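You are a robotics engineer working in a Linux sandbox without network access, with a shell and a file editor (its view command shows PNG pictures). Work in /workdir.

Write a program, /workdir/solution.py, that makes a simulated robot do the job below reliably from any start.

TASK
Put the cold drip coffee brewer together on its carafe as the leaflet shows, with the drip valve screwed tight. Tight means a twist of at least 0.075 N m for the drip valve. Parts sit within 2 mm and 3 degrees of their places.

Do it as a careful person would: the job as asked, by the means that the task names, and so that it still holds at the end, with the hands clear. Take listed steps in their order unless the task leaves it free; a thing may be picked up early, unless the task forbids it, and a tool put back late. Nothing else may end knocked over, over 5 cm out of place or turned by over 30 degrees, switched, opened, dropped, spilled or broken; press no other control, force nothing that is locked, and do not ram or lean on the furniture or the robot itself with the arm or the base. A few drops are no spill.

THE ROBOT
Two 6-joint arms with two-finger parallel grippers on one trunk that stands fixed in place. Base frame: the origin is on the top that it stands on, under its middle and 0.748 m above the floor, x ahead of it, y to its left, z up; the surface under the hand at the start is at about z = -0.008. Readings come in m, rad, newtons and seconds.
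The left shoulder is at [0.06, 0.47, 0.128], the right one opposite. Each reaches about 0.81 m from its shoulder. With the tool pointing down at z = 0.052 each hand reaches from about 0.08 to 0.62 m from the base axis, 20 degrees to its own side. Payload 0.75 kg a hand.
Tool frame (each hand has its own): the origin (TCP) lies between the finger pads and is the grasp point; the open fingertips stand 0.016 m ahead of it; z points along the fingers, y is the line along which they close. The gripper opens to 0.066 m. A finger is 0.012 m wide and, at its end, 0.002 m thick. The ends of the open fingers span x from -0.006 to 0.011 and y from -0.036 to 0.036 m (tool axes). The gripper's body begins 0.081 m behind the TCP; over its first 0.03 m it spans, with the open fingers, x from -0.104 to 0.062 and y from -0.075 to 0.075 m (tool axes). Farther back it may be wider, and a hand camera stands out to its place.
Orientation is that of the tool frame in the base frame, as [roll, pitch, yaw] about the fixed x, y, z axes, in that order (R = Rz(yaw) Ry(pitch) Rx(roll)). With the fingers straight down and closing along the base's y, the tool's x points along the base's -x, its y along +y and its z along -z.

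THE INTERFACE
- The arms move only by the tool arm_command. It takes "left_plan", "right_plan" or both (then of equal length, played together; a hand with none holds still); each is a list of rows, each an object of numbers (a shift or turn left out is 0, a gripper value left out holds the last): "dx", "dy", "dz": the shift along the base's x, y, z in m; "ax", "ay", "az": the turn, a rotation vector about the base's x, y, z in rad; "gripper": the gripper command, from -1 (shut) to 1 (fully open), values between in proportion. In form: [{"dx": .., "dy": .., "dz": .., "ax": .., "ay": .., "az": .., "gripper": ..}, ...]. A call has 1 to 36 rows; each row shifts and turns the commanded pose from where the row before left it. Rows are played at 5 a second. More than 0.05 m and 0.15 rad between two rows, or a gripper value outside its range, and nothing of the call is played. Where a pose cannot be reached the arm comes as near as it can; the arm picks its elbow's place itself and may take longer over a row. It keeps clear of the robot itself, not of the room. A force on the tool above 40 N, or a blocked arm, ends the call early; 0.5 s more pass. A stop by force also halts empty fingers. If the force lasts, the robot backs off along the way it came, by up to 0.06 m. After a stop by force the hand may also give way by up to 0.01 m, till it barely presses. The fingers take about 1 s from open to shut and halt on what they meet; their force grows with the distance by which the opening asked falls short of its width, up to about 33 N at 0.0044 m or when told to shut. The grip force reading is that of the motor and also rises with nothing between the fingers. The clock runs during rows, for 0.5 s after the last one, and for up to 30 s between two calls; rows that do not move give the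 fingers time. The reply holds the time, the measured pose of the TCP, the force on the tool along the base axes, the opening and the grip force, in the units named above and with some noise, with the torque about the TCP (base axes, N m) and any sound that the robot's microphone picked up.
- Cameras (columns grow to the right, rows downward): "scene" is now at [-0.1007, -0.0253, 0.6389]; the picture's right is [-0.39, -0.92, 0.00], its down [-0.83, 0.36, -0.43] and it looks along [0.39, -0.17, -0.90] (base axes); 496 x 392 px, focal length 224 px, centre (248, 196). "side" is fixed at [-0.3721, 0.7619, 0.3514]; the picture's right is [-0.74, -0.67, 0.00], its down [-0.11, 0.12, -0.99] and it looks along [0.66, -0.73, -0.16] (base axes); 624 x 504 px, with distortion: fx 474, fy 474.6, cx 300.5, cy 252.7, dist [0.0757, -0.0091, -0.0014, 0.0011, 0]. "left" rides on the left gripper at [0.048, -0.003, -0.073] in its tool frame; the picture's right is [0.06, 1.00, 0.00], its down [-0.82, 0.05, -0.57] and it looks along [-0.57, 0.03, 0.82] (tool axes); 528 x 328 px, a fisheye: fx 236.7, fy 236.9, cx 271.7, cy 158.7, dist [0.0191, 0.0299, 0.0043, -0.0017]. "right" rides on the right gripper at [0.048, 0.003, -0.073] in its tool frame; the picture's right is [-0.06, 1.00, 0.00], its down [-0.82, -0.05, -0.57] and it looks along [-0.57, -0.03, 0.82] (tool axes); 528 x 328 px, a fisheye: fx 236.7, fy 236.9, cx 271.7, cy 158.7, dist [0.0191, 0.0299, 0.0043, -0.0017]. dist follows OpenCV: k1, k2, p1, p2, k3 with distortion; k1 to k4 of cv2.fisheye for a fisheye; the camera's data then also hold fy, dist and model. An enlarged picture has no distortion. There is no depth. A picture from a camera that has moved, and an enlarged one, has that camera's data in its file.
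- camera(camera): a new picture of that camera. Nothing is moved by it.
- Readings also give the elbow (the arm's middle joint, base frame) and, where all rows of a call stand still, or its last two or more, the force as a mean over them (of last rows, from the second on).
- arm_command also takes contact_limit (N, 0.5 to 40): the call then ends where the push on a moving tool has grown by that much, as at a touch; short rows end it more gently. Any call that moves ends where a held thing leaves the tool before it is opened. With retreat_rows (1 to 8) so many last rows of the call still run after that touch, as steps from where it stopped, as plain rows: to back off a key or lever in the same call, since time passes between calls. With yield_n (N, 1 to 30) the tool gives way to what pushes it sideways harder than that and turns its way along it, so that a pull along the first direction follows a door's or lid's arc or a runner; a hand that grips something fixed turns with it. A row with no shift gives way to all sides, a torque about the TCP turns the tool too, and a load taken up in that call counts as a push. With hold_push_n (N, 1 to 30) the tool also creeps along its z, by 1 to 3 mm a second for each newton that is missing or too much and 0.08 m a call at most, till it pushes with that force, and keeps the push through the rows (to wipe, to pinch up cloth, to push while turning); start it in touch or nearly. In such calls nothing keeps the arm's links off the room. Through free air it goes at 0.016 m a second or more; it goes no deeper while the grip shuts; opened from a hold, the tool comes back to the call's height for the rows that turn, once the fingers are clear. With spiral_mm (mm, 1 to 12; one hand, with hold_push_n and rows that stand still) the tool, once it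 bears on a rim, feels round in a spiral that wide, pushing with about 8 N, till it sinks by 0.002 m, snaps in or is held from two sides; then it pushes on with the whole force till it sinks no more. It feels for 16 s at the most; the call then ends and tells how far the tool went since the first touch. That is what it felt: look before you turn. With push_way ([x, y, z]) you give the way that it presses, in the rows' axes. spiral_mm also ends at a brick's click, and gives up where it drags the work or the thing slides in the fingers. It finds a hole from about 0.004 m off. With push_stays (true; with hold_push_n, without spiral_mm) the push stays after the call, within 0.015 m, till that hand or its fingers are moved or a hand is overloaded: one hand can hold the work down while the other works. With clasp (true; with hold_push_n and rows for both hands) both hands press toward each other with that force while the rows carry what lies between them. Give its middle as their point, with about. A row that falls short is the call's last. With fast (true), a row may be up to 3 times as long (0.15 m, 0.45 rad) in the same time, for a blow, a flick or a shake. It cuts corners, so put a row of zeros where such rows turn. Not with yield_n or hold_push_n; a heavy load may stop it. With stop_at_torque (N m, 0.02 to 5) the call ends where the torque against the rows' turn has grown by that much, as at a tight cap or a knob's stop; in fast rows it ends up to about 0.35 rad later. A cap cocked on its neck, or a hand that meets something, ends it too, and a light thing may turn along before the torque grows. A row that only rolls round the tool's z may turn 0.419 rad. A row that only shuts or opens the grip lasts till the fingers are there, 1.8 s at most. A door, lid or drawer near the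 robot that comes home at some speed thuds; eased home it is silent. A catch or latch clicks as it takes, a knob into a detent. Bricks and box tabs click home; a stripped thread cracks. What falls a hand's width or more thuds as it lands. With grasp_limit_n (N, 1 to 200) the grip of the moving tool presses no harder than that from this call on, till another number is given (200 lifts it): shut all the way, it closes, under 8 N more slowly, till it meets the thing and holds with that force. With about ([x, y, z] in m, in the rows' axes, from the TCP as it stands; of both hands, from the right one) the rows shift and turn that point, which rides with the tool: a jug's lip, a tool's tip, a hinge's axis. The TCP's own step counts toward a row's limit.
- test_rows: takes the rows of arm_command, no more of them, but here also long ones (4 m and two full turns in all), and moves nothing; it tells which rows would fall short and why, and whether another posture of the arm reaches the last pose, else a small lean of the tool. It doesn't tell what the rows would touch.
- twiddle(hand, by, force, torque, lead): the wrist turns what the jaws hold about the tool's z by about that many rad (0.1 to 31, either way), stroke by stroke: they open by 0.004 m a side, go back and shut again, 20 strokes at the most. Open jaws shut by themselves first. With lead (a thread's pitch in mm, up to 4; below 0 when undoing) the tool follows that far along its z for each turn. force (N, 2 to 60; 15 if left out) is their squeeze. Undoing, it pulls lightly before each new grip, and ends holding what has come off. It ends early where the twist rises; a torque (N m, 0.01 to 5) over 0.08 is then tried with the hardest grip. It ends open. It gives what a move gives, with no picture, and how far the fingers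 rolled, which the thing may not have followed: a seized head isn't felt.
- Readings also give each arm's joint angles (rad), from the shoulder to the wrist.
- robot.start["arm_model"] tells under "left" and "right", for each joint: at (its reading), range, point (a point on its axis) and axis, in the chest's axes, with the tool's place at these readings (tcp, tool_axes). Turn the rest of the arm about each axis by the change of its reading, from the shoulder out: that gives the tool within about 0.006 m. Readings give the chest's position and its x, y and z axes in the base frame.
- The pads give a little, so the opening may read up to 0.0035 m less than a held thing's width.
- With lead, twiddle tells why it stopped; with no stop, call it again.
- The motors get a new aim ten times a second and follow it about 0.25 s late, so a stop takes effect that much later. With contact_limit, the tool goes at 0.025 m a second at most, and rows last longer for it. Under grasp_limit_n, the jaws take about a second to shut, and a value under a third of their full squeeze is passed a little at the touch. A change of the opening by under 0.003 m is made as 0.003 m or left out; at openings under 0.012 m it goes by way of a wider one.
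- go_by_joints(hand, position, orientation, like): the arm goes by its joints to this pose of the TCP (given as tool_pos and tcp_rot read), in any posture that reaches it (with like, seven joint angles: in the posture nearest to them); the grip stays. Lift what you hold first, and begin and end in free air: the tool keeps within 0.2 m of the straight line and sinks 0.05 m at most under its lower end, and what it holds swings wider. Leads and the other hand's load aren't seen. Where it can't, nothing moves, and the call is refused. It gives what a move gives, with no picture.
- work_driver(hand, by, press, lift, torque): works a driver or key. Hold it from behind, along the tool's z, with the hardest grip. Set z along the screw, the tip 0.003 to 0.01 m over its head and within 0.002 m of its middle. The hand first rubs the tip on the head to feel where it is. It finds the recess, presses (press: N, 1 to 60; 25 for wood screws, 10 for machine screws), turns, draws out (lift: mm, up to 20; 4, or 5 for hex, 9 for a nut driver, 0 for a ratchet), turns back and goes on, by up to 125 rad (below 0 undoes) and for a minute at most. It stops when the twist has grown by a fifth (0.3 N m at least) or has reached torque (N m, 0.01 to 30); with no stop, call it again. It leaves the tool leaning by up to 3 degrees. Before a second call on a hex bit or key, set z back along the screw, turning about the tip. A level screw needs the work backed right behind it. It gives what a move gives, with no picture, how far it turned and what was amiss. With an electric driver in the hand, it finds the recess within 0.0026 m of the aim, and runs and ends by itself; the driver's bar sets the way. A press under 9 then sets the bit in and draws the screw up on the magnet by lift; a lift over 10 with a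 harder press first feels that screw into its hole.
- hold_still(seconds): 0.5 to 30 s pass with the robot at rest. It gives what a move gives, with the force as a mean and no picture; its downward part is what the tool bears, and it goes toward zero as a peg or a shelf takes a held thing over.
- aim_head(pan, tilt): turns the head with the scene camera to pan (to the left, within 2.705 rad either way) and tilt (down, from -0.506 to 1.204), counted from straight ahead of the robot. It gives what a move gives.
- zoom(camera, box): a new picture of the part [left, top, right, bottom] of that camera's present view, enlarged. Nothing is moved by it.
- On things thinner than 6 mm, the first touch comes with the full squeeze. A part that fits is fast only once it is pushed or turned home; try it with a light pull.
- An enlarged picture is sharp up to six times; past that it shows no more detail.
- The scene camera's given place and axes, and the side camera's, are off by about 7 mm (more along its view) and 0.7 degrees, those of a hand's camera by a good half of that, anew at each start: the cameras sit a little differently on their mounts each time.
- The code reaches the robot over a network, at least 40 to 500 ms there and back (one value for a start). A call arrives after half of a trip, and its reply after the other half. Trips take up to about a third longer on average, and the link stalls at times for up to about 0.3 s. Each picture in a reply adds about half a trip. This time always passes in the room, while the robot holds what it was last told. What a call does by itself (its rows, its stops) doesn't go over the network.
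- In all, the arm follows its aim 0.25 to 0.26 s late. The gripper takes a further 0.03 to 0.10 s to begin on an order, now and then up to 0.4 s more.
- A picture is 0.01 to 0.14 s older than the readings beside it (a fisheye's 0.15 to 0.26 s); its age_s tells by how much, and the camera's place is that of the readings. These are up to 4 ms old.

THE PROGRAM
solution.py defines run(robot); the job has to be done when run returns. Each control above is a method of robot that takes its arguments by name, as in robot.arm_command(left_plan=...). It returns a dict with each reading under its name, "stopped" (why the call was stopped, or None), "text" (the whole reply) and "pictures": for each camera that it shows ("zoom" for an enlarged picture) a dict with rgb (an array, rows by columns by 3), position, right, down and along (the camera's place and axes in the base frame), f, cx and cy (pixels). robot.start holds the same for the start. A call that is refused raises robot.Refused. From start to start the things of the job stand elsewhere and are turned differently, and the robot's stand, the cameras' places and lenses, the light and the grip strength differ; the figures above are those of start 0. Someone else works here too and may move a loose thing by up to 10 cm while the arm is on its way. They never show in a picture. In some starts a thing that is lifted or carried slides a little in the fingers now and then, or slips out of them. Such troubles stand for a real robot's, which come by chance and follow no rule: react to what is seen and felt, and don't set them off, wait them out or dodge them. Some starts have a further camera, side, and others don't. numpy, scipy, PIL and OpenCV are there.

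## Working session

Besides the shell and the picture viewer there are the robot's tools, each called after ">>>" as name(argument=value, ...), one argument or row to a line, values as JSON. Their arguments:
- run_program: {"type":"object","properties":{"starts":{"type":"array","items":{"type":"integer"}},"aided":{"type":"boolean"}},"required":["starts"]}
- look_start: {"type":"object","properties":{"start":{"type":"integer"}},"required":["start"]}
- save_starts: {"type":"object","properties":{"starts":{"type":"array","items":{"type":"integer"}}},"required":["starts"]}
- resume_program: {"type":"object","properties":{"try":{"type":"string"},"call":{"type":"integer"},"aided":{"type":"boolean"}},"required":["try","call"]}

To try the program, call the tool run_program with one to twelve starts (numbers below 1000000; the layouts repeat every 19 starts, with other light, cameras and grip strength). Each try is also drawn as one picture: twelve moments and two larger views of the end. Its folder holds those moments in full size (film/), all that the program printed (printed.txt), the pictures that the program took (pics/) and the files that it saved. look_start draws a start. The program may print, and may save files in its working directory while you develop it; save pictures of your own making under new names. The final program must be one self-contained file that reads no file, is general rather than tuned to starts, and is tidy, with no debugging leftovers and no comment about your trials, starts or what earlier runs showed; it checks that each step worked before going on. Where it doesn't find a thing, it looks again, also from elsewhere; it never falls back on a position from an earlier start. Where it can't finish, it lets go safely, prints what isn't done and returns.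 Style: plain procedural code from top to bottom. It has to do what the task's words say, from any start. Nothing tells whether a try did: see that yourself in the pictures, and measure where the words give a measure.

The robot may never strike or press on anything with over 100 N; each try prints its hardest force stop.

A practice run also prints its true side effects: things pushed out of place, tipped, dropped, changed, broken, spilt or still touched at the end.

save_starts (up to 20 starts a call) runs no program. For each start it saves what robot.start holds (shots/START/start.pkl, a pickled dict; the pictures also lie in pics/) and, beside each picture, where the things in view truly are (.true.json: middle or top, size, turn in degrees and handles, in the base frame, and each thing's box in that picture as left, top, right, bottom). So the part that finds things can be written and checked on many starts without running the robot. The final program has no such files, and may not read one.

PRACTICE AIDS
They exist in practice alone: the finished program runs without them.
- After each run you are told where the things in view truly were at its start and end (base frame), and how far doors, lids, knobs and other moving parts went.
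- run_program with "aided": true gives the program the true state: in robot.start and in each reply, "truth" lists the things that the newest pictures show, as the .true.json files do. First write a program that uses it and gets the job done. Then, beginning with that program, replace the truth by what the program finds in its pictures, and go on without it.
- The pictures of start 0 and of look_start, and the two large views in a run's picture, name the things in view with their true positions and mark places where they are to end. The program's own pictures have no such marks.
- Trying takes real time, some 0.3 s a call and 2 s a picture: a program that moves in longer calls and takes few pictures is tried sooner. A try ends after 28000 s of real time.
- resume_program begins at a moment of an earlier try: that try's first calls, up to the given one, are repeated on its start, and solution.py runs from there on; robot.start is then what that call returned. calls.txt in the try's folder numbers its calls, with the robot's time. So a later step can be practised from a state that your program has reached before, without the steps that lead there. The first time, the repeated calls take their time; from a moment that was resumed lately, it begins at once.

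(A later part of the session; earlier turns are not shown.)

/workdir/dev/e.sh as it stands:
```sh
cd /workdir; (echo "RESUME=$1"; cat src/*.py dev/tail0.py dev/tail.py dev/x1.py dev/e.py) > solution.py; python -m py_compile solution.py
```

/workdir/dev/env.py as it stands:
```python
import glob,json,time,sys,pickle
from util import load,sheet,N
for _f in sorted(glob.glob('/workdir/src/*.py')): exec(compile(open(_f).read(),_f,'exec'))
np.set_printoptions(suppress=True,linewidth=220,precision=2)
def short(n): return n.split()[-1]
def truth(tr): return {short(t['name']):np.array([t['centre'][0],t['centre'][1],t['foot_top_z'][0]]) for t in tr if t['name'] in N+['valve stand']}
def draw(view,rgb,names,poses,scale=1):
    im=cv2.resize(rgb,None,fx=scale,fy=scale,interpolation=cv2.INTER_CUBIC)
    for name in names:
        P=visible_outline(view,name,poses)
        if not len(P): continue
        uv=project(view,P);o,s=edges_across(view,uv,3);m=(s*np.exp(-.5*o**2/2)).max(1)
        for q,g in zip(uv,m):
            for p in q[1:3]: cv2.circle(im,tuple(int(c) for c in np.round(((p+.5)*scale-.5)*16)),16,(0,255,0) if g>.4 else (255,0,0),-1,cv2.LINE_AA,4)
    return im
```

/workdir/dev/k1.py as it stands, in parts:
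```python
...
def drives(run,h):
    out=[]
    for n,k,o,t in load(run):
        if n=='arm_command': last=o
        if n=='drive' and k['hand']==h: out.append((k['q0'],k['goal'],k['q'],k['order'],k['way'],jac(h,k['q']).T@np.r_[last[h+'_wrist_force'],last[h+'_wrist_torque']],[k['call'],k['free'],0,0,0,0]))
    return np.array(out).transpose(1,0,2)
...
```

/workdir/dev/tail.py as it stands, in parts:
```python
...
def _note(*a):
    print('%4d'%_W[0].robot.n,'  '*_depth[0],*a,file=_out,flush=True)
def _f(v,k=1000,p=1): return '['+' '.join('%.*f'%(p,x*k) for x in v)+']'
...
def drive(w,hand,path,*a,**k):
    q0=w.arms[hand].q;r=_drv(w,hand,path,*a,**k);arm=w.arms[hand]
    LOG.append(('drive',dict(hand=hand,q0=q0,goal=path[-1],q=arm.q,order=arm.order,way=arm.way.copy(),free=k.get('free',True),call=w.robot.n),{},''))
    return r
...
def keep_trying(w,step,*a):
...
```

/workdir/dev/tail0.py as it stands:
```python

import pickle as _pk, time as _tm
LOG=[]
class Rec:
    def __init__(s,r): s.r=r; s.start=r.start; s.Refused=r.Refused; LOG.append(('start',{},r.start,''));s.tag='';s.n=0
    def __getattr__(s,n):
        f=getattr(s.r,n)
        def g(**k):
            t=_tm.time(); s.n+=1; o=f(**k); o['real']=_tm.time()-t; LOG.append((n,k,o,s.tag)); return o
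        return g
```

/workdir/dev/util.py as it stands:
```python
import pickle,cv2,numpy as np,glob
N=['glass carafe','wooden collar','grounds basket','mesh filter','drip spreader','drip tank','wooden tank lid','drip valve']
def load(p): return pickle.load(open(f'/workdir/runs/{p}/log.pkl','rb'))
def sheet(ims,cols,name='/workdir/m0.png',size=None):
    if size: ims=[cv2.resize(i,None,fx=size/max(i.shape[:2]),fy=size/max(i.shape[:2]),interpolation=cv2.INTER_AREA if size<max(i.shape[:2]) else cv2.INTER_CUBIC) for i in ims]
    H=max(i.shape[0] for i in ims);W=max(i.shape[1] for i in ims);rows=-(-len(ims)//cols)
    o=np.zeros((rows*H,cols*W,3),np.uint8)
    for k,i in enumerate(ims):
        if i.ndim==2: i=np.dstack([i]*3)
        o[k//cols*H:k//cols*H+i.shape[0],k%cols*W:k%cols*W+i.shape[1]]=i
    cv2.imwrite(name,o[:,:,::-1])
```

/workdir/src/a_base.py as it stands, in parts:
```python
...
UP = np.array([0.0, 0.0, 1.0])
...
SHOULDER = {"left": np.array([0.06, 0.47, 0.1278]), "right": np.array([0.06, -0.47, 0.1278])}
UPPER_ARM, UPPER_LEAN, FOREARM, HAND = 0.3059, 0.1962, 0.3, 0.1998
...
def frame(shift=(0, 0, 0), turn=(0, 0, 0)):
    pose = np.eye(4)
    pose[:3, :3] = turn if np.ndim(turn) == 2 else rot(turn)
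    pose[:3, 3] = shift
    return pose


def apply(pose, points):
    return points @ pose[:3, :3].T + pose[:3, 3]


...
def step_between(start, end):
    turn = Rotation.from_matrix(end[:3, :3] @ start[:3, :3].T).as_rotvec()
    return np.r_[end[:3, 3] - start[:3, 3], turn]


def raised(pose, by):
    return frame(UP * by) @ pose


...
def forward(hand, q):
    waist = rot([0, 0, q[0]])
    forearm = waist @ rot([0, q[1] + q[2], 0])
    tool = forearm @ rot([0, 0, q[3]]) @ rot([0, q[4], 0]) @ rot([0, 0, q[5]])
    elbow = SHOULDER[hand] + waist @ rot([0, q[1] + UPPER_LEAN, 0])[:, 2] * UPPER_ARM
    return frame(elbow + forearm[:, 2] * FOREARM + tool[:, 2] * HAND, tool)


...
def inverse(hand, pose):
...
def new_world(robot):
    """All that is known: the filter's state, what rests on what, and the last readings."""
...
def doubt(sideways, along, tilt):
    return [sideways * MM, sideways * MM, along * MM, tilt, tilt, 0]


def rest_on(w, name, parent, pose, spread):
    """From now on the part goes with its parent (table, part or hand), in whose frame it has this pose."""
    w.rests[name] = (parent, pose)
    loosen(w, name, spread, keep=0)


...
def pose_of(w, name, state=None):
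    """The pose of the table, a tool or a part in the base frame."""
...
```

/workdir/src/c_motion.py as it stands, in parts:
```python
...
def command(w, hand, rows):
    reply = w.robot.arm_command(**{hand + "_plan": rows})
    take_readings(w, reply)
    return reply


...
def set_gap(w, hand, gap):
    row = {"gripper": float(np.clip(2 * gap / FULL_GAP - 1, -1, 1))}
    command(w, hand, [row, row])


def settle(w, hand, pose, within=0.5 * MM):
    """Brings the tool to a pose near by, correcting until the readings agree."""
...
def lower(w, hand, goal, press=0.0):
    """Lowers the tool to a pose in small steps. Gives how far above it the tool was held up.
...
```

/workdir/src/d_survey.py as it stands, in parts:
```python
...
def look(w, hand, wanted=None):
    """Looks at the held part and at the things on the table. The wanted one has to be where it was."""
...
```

```bash
cd /workdir/dev && cat > k2.py <<'E'
from k1 import *
from scipy.optimize import least_squares
for run in sys.argv[1:]:
  for h in('right','left'):
    try: q0,g,q,o,way,tau,c=drives(run,h)
    except Exception: continue
    if len(q)<15: continue
    S=load(run)[0][2];print(run,h,len(q),S[h+'_tool_pos'],S[h+'_tcp_rot'],S[h+'_joint angles'])
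    free=c[:,1]>0;mv=(q-q0);ok=(abs(mv)>.002)&free[:,None]
    a=q[:,1]+.196;b=q[:,1]+q[:,2];r=.306*np.sin(a)+.3*np.sin(b)
    def lag(p): return np.array([inverse(h,frame(p[:3])@forward(h,x)@frame(turn=p[3:6])) for x in o])-q
    def res(p,fit=1):
        L=lag(p[:6]*fit);m=np.sign(mv)*p[6:12];m[:,1]+=p[12]+p[13]*(r-.4)+p[15]*np.sign(mv[:,1])*(r-.4);m[:,2]+=p[14]
        return ((L-m)*ok*1000)
    for fit in(0,1):
        s=least_squares(lambda p:np.r_[res(p,fit).ravel(),p*10],np.zeros(16),loss='soft_l1',x_scale=.01)
        R=res(s.x,fit);print(fit,(s.x*1000).round(1),'rms',np.sqrt((R**2).sum(0)/ok.sum(0)).round(1))
E
python k2.py 011_start0 012_start1
```

```text
011_start0 right 143 [0.3356, -0.4139, 0.2972] [-3.139, -0.009, -3.141] [0.202, -0.227, 0.0, 1.587, -0.002, 1.792, 0.201]
0 [  0.    0.    0.    0.    0.    0.    1.2  16.2   5.3   0.5   3.7   0.7  -7.2 -89.1  -4.3  23.3] rms [ 3.7  4.6  6.4  8.1 10.   6.3]
1 [ -0.9  -1.3   5.   -1.1 -13.   -1.8   1.2  16.3   4.9   0.6   2.3   1.6 -22.  -64.6  -4.7  31.7] rms [3.2 2.4 4.1 2.  3.5 3.5]
011_start0 left 26 [0.3967, 0.4692, 0.292] [3.14, -0.012, -3.141] [0.003, -0.047, 0.0, 1.412, -0.002, 1.791, 0.002]
0 [  0.    0.    0.    0.    0.    0.    2.8   9.9   7.3   4.3   2.   -2.4 -13.3  -6.5  -6.7  69.7] rms [ 7.9 10.  14.5 12.7 12.4 12.9]
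1 [ -2.    0.8   6.   -1.3 -14.2  -1.    3.3  11.2   6.3   2.3   3.2   4.4 -24.3 -36.   -3.8  56. ] rms [3.3 7.9 7.6 2.9 4.6 4.6]
012_start1 right 227 [0.3277, -0.4273, 0.3216] [3.141, -0.01, -3.14] [0.157, -0.241, 0.0, 1.515, 0.002, 1.878, 0.155]
0 [  0.    0.    0.    0.    0.    0.    2.5  19.9   3.5   3.4   7.9   2.  -17.2 -76.8   4.7  52.9] rms [ 5.9 10.  12.5  9.8 19.9  9.5]
1 [ -1.2   0.5   3.6  -0.4 -14.9  -1.9   1.8  16.8   6.7   1.7   2.3   1.7 -20.  -73.5  -7.   34.4] rms [2.3 5.7 4.5 2.4 3.3 3.8]
012_start1 left 25 [0.395, 0.4696, 0.2045] [3.14, -0.011, -3.14] [0.002, -0.07, 0.0, 1.731, -0.002, 1.491, 0.002]
0 [   0.     0.     0.     0.     0.     0.     2.2   23.8    2.1   -5.     1.1    0.8  -12.4 -115.5    1.6  -30.2] rms [ 5.1 19.7  9.3 13.4 10.3  7. ]
1 [   0.9   -0.4    5.8    1.6  -15.9   -0.2    1.6   24.     4.     0.7    1.4    1.7  -16.4 -144.    -5.1  -46.8] rms [ 1.9 15.6  3.9  2.2  3.4  2.5]
```

```bash
cd /workdir/dev && cat > e.py <<'E'
def exp(w):
    h='right';arm=w.arms[h];w.robot.camera(camera='scene')
    arm.order=inverse(h,frame([-.0012,.0005,.0036])@forward(h,arm.order)@frame(turn=[-.0004,-.0149,-.0019]))
    arm.lag=np.array([[-2,-30,-14,-2,-2,-2],[2,0,0,2,2,2]])*.001
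    drive(w,h,[arm.q],free=False)
    lower(w,h,raised(pose_of(w,h),-.005),.002)
    arm.held=None;rest_on(w,'valve','tank',frame(UP*.044),doubt(.7,1,.01))
    set_gap(w,h,.04);look(w,h)
    R=pose_of(w,h);yaw=np.arctan2(-R[0,1],R[1,1])
    def G(): return frame(apply(pose_of(w,'valve'),UP*.088),UP*yaw)@frame(UP*.016,[0,np.pi,0])
    settle(w,h,G());look(w,h)
    def roll(a,t):
        n=int(abs(a)/.4)+1;z=forward(h,arm.order)[:3,2]*a/n
        o=command(w,h,[dict(ax=z[0],ay=z[1],az=z[2])]*n+[{'dx':0}]*4);arm.order=arm.order+[0,0,0,0,0,a]
        tr(o,t+' lag %.0f '%((arm.order[5]-arm.q[5])*1000)+_f((pose_of(w,h)-G())[:3,3]))
    def push(F):
        q=arm.q;r=norm((forward(h,q)[:3,3]-SHOULDER[h])[:2]);re=UPPER_ARM*np.sin(q[1]+UPPER_LEAN)
        new=arm.order.copy();new[1]=q[1]+arm.lag[:,1].mean()+F*r/80;new[2]=q[2]+arm.lag[1,2]+F*(r-re)/80
        s=step_between(forward(h,arm.order),forward(h,new))/4
        o=command(w,h,[dict(zip(("dx", "dy", "dz", "ax", "ay", "az"),s.tolist()))]*4);arm.order=new;tr(o,'push'+_f((pose_of(w,h)-G())[:3,3]))
    roll(.3,'free');roll(-.3,'free')
    hard=0
    for k in range(7):
        set_gap(w,h,0);push(10)
        while arm.q[5]<2.6 and hard<14:
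            roll(min(2.75-arm.q[5],2.75 if k<2 else .7 if not hard else .15),'turn')
            if hard or abs(arm.twist)>.13: hard+=1
        push(0)
        set_gap(w,h,.04)
        if hard>=14: break
        roll(-2.75-arm.q[5],'back');look(w,h);settle(w,h,G(),.001)
    look(w,h)
E
cat > x1.py <<'E'
def tr(o,t=''):
    T={x['name'].split()[-1]:x for x in o.get('truth',[])};w=_W[0]
    _note(t,'r%.2f'%o['right_joint angles'][6],o['right_wrist_force'][2],'tw %.2f'%w.arms['right'].twist,[int(T[n]['yaw']) for n in('valve','tank','collar','carafe') if n in T],[(T[n]['foot_top_z'][0],T[n]['tilt']) for n in('valve',) if n in T],o['stopped'] or '',o.get('sound',''))
def _run(robot):
    w=new_world(robot);keep_trying(w,screw_in);exp(w)
E
bash e.sh "('012_start1',('g',))"
```

```text
(no output)
```

>>> resume_program(
  try="012_start1",
  call=373,
  aided=true,
)

```text
start 1: the program ran to its end; ended at 676 s after 73 calls; force stops 0; side effects: wj tank lid is still touched; wj valve is still touched; picture: runs/016_start1/film.png
truly, at the start (base frame, m): glass carafe middle [0.302, -0.255, 0.041], turned 84.0 degrees; wooden collar middle [0.238, -0.096, 0.01], turned -61.0 degrees; grounds basket middle [0.362, -0.151, 0.025], turned 119.0 degrees; mesh filter middle [0.373, 0.045, 0.019], turned -122.0 degrees; drip spreader middle [0.388, -0.063, 0.007], turned 115.0 degrees; drip tank middle [0.188, -0.223, 0.052], turned -110.0 degrees; wooden tank lid middle [0.027, -0.163, 0.012], turned -34.0 degrees; drip valve middle [0.271, -0.466, 0.054], turned 93.0 degrees; arcade stick case middle [0.411, 0.461, 0.044], turned -104.0 degrees; small black button middle [0.339, 0.273, 0.011], turned 76.0 degrees; small black button middle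 [0.28, 0.287, 0.011], turned 76.0 degrees; shaft sleeve middle [0.424, 0.246, 0.021], turned 76.0 degrees; valve stand middle [0.272, -0.466, 0.021], turned -87.0 degrees; small black button middle [0.324, 0.213, 0.011], turned 76.0 degrees; arcade stick leaflet middle [0.705, 0.388, 0.131], turned -104.0 degrees; dust washer middle [0.41, 0.19, 0.02], turned 76.0 degrees
truly, at the end (base frame, m): glass carafe middle [0.308, -0.272, 0.043], turned 55.0 degrees; wooden collar middle [0.309, -0.273, 0.089], turned -100.0 degrees; grounds basket middle [0.308, -0.273, 0.078], turned 149.0 degrees; drip spreader middle [0.309, -0.274, 0.106], turned 113.0 degrees; drip tank middle [0.314, -0.274, 0.146], turned -107.0 degrees; wooden tank lid middle [0.32, -0.275, 0.204], turned 76.0 degrees; drip valve middle [0.318, -0.275, 0.185], turned 107.0 degrees; brewer leaflet middle [0.522, -0.238, 0.131], turned -102.0 degrees; valve stand middle [0.271, -0.467, 0.021], turned -87.0 degrees; arcade stick case middle [0.411, 0.461, 0.044], turned -104.0 degrees; small black button middle [0.28, 0.287, 0.011], turned 76.0 degrees; small black button middle [0.339, 0.273, 0.011], turned 76.0 degrees; small orange button middle [0.265, 0.228, 0.011], turned 76.0 degrees; small black button middle [0.324, 0.213, 0.011], turned 76.0 degrees; shaft sleeve middle [0.424, 0.246, 0.021], turned 76.0 degrees; small black button middle [0.251, 0.169, 0.011], turned 76.0 degrees
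real 472 s, calls 466 s
```

```bash
cd /workdir && cat runs/016_start1/trace.txt | cut -c1-190 | grep -v 'obs stan\|set_gap' | sed 's/cara+coll+bask+spre+filt+tank+lid+valv/all/'
```

```text
 373  STEP ('g',)
 373  screw_in
 378  lower [-0.3 -0.4 -0.4][0.1 -0.0 0.0] n=3
 380  obs all 0.72 d [0.6 -1.1 -0.9] on tank [0.4 -0.1 43.2] ax [-0.3 -0.1]
 386  settle [-0.1 -0.0 -0.2][0.1 -0.2 0.1] n=6
 387  obs all 0.72 d [0.2 -0.3 -0.0] on tank [0.4 0.0 42.9] ax [-0.3 -0.1]
 388  free lag 4 [-1.2 0.3 -0.0] r-2.49 -2.4 tw 0.03 [164, -50, -69, 84] [(0.134, 0)]  
 389  free lag -5 [-0.8 -0.4 -0.0] r-2.78 -1.1 tw -0.04 [164, -50, -69, 84] [(0.134, 0)]  
 391  push[-3.0 -2.1 -4.2] r-2.79 28.4 tw -0.07 [164, -50, -69, 84] [(0.134, 1)]  
 392  turn lag 8 [-1.9 -1.7 -4.7] r-0.04 20.1 tw -0.01 [7, -51, -69, 84] [(0.134, 1)]  
 393  turn lag 4 [-2.8 -3.3 -5.9] r2.71 26.9 tw 0.05 [-150, -51, -70, 83] [(0.133, 1)]  
 394  push[-2.8 -3.4 -5.9] r2.71 8.2 tw 0.00 [-150, -51, -70, 83] [(0.133, 1)]  
 396  back lag -6 [-4.5 -4.4 -7.4] r-2.74 0.5 tw -0.01 [-150, -51, -70, 83] [(0.133, 0)]  
 397  obs all 0.74 d [0.1 -0.1 -0.3] on tank [0.5 -0.0 42.6] ax [-0.4 -0.1]
 399  settle [0.1 0.7 0.7][-0.1 -0.1 0.0] n=2
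 401  push[-1.9 -1.5 -4.6] r-2.79 27.9 tw -0.03 [-150, -51, -70, 83] [(0.133, 1)]  
 402  turn lag 5 [-0.9 -0.2 -5.8] r-0.05 19.5 tw 0.04 [53, -51, -70, 83] [(0.132, 0)]  
 403  turn lag 10 [-0.6 -4.0 -6.3] r2.69 22.1 tw 0.06 [-104, -57, -76, 77] [(0.132, 0)]  
 404  push[-0.7 -4.0 -6.4] r2.70 6.2 tw 0.06 [-104, -57, -76, 77] [(0.132, 0)]  
 406  back lag -4 [-2.9 -3.6 -5.4] r-2.74 -0.3 tw -0.02 [-105, -58, -76, 77] [(0.132, 0)]  
 407  obs all 0.37 d [0.0 0.0 0.0] on tank [0.5 0.0 42.7] ax [-0.4 -0.1]
 409  settle [0.2 0.2 0.6][0.0 -0.2 0.1] n=2
 411  push[-1.2 -3.1 -3.6] r-2.79 27.9 tw -0.01 [-105, -58, -76, 77] [(0.132, 1)]  
 412  turn lag 7 [-1.1 -2.9 -3.8] r-2.09 22.5 tw 0.03 [-145, -58, -76, 77] [(0.132, 0)]  
 413  turn lag 11 [-1.0 -3.2 -4.2] r-1.40 20.7 tw 0.07 [176, -58, -77, 77] [(0.132, 0)]  
 414  turn lag 7 [-1.2 -2.9 -4.7] r-0.69 25.8 tw 0.07 [136, -58, -77, 76] [(0.132, 0)]  
 415  turn lag 2 [-1.8 -2.8 -5.1] r0.01 21.0 tw 0.04 [95, -58, -77, 76] [(0.131, 0)]  
 416  turn lag 4 [-2.1 -2.3 -5.5] r0.71 27.2 tw 0.04 [56, -58, -77, 76] [(0.131, 0)]  
 417  turn lag 8 [-1.9 -2.0 -5.5] r1.41 20.4 tw -0.01 [16, -58, -77, 76] [(0.131, 0)]  
 418  turn lag 7 [-2.4 -2.4 -5.6] r2.11 20.1 tw 0.04 [-24, -58, -77, 76] [(0.131, 0)]  
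 419  turn lag 4 [-2.0 -2.4 -5.7] r2.75 19.6 tw 0.02 [-61, -58, -77, 76] [(0.131, 0)]  
 420  push[-1.9 -2.4 -5.7] r2.75 6.0 tw 0.01 [-61, -59, -77, 76] [(0.131, 0)]  
 422  back lag -8 [-4.1 -1.8 -7.3] r-2.74 0.2 tw -0.04 [-62, -59, -77, 76] [(0.131, 0)]  
 423  obs all 0.57 d [-0.6 -2.9 -0.9] on tank [0.5 -0.1 42.4] ax [-0.5 -0.1]
 424  settle [0.4 -0.3 -0.8][0.1 0.1 -0.4] n=1
 426  push[-2.1 -2.8 -4.4] r-2.79 25.9 tw -0.06 [-61, -59, -77, 76] [(0.131, 1)]  
 427  turn lag 4 [-2.2 -2.3 -5.1] r-2.10 28.2 tw 0.04 [-100, -59, -77, 76] [(0.131, 0)]  
 428  turn lag 7 [-1.9 -2.0 -5.4] r-1.41 18.7 tw 0.02 [-140, -59, -77, 76] [(0.131, 0)]  
 429  turn lag 8 [-1.5 -1.9 -5.5] r-0.71 19.0 tw 0.05 [-180, -60, -77, 76] [(0.131, 0)]  
 430  turn lag 16 [-0.4 -4.2 -5.5] r-0.02 19.6 tw 0.19 [144, -70, -83, 71] [(0.131, 0)]  
 431  turn lag 27 [-0.6 -4.1 -5.6] r0.13 25.6 tw 0.34 [138, -76, -83, 70] [(0.131, 0)]  
 432  turn lag 26 [-0.7 -4.2 -5.9] r0.28 26.4 tw 0.35 [129, -85, -83, 70] [(0.131, 0)]  
 433  turn lag 23 [-0.9 -4.2 -5.8] r0.43 22.6 tw 0.31 [127, -87, -83, 70] [(0.131, 0)]  
 434  turn lag 14 [-1.4 -4.0 -5.7] r0.59 23.8 tw 0.23 [127, -87, -84, 70] [(0.131, 0)]  
 435  turn lag 28 [-1.9 -3.8 -5.8] r0.72 22.6 tw 0.30 [126, -88, -84, 70] [(0.131, 0)]  
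 436  turn lag 12 [-3.2 -3.0 -5.7] r0.89 28.3 tw 0.11 [126, -88, -84, 70] [(0.131, 0)]  
 437  turn lag 15 [-4.3 -2.4 -5.7] r1.04 23.2 tw 0.22 [125, -89, -84, 70] [(0.131, 0)]  
 438  turn lag 14 [-5.1 -0.9 -5.7] r1.19 23.3 tw 0.09 [125, -89, -84, 70] [(0.131, 0)]  
 439  turn lag 6 [-5.5 -0.4 -5.6] r1.35 25.8 tw 0.09 [126, -88, -84, 70] [(0.131, 0)]  
 440  turn lag 9 [-3.1 -2.9 -5.7] r1.49 19.3 tw 0.09 [119, -95, -91, 63] [(0.131, 0)]  
 441  turn lag 18 [-1.8 -4.7 -6.1] r1.64 21.6 tw 0.18 [114, -100, -96, 59] [(0.131, 0)]  
 442  turn lag 16 [-1.6 -4.6 -6.1] r1.79 25.1 tw 0.13 [111, -103, -98, 57] [(0.131, 0)]  
 443  turn lag 23 [-2.1 -3.9 -15.7] r1.93 -1.2 tw -0.06 [109, -105, -99, 55] [(0.132, 3)] stopped in row 3 (right hand): the held thing left the tool; the commanded pose is now the measured 
 444  push[-2.3 -3.5 -13.9] r1.93 -0.6 tw -0.04 [109, -105, -99, 55] [(0.132, 4)]  
 446  obs all 0.36 d [0.0 0.0 0.0] on tank [0.5 -0.1 42.4] ax [-0.5 -0.1]
```

```bash
cd /workdir/dev && python - <<'E'
from env import *
for n,k,o,t in load('016_start1'):
    if o.get('stopped'): print(o['stopped']);print(o['text'][:900]); print([k for k in o])
E
cat > ../solution.py <<'E'
import numpy as np
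def run(robot):
    def p(t,o): print(t,o['time_s'],o['right_tool_pos'],o['right_tcp_rot'],o['right_joint angles'][1::2],o['stopped'] or '')
    p('s',robot.start)
    for z in(.25,.33):
        o=robot.go_by_joints(hand='right',position=[.25,-.47,z],orientation=[np.pi,0,np.pi],like=robot.start['right_joint angles']);p('go',o)
        for s in(1,-1,-1,1): p('roll',robot.arm_command(right_plan=[dict(az=.39*s)]*6))
    print(o['text'][:300])
E
```

```text
stopped in row 3 (right hand): the held thing left the tool; the commanded pose is now the measured one
time_s: 671.6
left_tool_pos: [0.2437, 0.4585, 0.3034]
left_tcp_rot: [-3.053, 0.018, -3.106]
left_wrist_force: [0.0, 0.5, 1.5]
left_mean force: [7.67, -1.09, 7.15]
left_wrist_torque: [0.01, 0.05, 0.03]
left_finger_gap: 0.066
left_gripper_force: 0.1
left_joint angles: [-0.035, -0.553, 0.0, 1.827, 0.093, 1.85, 0.024]
left_elbow: [-0.0472, 0.466, 0.4148]
right_tool_pos: [0.2978, -0.2647, 0.2213]
right_tcp_rot: [-3.054, -0.021, 1.89]
right_wrist_force: [-2.8, -1.6, -1.2]
right_mean force: [0.2, 2.26, 9.27]
right_wrist_torque: [0.08, -0.39, -0.06]
right_finger_gap: 0.0
right_gripper_force: 22.7
right_joint angles: [0.679, -0.099, 0.0, 1.712, 0.052, 1.604, 1.93]
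right_elbow: [0.083, -0.452, 0.432]
right joints allow a turn about the tool's z of: [1.047, -4.887]
chest position: [0.0001, 0.0, 0.1281]
chest axes: [[1.0, 0.0, 0.0], [0.0, 1.0, -0.0001], [0.0, 0.0001, 1.0]]
head pan, tilt: [0.0, 1.03
['stopped', 'text', 'time_s', 'left_tool_pos', 'left_tcp_rot', 'left_wrist_force', 'left_mean force', 'left_wrist_torque', 'left_finger_gap', 'left_gripper_force', 'left_joint angles', 'left_elbow', 'right_tool_pos', 'right_tcp_rot', 'right_wrist_force', 'right_mean force', 'right_wrist_torque', 'right_finger_gap', 'right_gripper_force', 'right_joint angles', 'right_elbow', "right joints allow a turn about the tool's z of", 'chest position', 'chest axes', 'head pan, tilt', 'stopped in row 3 (right hand)', 'truth', 'pictures', 'real']
```

>>> run_program(
  starts=[1],
)

```text
start 1: the program ran to its end; ended at 18 s after 10 calls; force stops 0; side effects: none; picture: runs/017_start1/film.png
truly, at the start (base frame, m): glass carafe middle [0.302, -0.255, 0.041], turned 84.0 degrees; wooden collar middle [0.238, -0.096, 0.01], turned -61.0 degrees; grounds basket middle [0.362, -0.151, 0.025], turned 119.0 degrees; mesh filter middle [0.373, 0.045, 0.019], turned -122.0 degrees; drip spreader middle [0.388, -0.063, 0.007], turned 115.0 degrees; drip tank middle [0.188, -0.223, 0.052], turned -110.0 degrees; wooden tank lid middle [0.027, -0.163, 0.012], turned -34.0 degrees; drip valve middle [0.271, -0.466, 0.054], turned 93.0 degrees; arcade stick case middle [0.411, 0.461, 0.044], turned -104.0 degrees; small black button middle [0.339, 0.273, 0.011], turned 76.0 degrees; small black button middle [0.28, 0.287, 0.011], turned 76.0 degrees; shaft sleeve middle [0.424, 0.246, 0.021], turned 76.0 degrees; valve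 stand middle [0.272, -0.466, 0.021], turned -87.0 degrees; small black button middle [0.324, 0.213, 0.011], turned 76.0 degrees; arcade stick leaflet middle [0.705, 0.388, 0.131], turned -104.0 degrees; dust washer middle [0.41, 0.19, 0.02], turned 76.0 degrees
truly, at the end (base frame, m): glass carafe middle [0.302, -0.255, 0.041], turned 84.0 degrees; wooden collar middle [0.238, -0.096, 0.01], turned -61.0 degrees; grounds basket middle [0.362, -0.151, 0.025], turned 119.0 degrees; mesh filter middle [0.373, 0.045, 0.019], turned -122.0 degrees; drip spreader middle [0.388, -0.063, 0.007], turned 115.0 degrees; drip tank middle [0.188, -0.223, 0.052], turned -110.0 degrees; wooden tank lid middle [0.027, -0.163, 0.012], turned -34.0 degrees; drip valve middle [0.271, -0.466, 0.054], turned 93.0 degrees; arcade stick case middle [0.411, 0.461, 0.044], turned -104.0 degrees; small black button middle [0.339, 0.273, 0.011], turned 76.0 degrees; small black button middle [0.28, 0.287, 0.011], turned 76.0 degrees; shaft sleeve middle [0.424, 0.246, 0.021], turned 76.0 degrees; valve stand middle [0.272, -0.466, 0.021], turned -87.0 degrees; small black button middle [0.324, 0.213, 0.011], turned 76.0 degrees; arcade stick leaflet middle [0.705, 0.388, 0.131], turned -104.0 degrees; dust washer middle [0.41, 0.19, 0.02], turned 76.0 degrees
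s 0.0 [0.3277, -0.4273, 0.3216] [3.141, -0.01, -3.14] [-0.241, 1.515, 1.878] 
go 1.4 [0.2519, -0.4685, 0.2479] [3.14, -0.019, 3.142] [-0.538, 2.004, 1.695] 
roll 3.3 [0.2516, -0.4698, 0.2472] [3.128, 0.012, -0.812] [-0.541, 2.009, 1.691] 
roll 5.3 [0.2517, -0.47, 0.2472] [-3.141, -0.018, -3.133] [-0.541, 2.009, 1.691] 
roll 7.4 [0.2516, -0.4701, 0.2472] [-3.128, 0.014, 0.811] [-0.541, 2.009, 1.691] 
roll 9.2 [0.2517, -0.47, 0.2472] [-3.142, -0.018, 3.13] [-0.541, 2.009, 1.691] 
go 10.5 [0.2484, -0.4702, 0.3257] [-3.141, -0.005, 3.138] [-0.499, 1.71, 1.936] 
roll 12.4 [0.2483, -0.4701, 0.3265] [3.133, 0.007, -0.814] [-0.496, 1.705, 1.943] 
roll 14.3 [0.2492, -0.4701, 0.327] [3.142, -0.009, -3.126] [-0.494, 1.702, 1.943] 
roll 16.2 [0.249, -0.4702, 0.327] [-3.134, 0.009, 0.817] [-0.494, 1.702, 1.943] 
roll 18.3 [0.2492, -0.4702, 0.327] [3.14, -0.009, 3.135] [-0.494, 1.702, 1.943] 
time_s: 10.5
left_tool_pos: [0.3951, 0.4693, 0.2045]
left_tcp_rot: [3.14, -0.011, -3.142]
left_wrist_force: [2.7, 0.0, 3.1]
left_wrist_torque: [-0.09, 0.3, -0.02]
left_finger_gap: 0.066
left_gripper_force: 0.0
left_joint angles: [0.003, -0.07, 0.0, 1.731, -0.002, 1.491, 0.002]
left_elbow: [0.098, 0.
```

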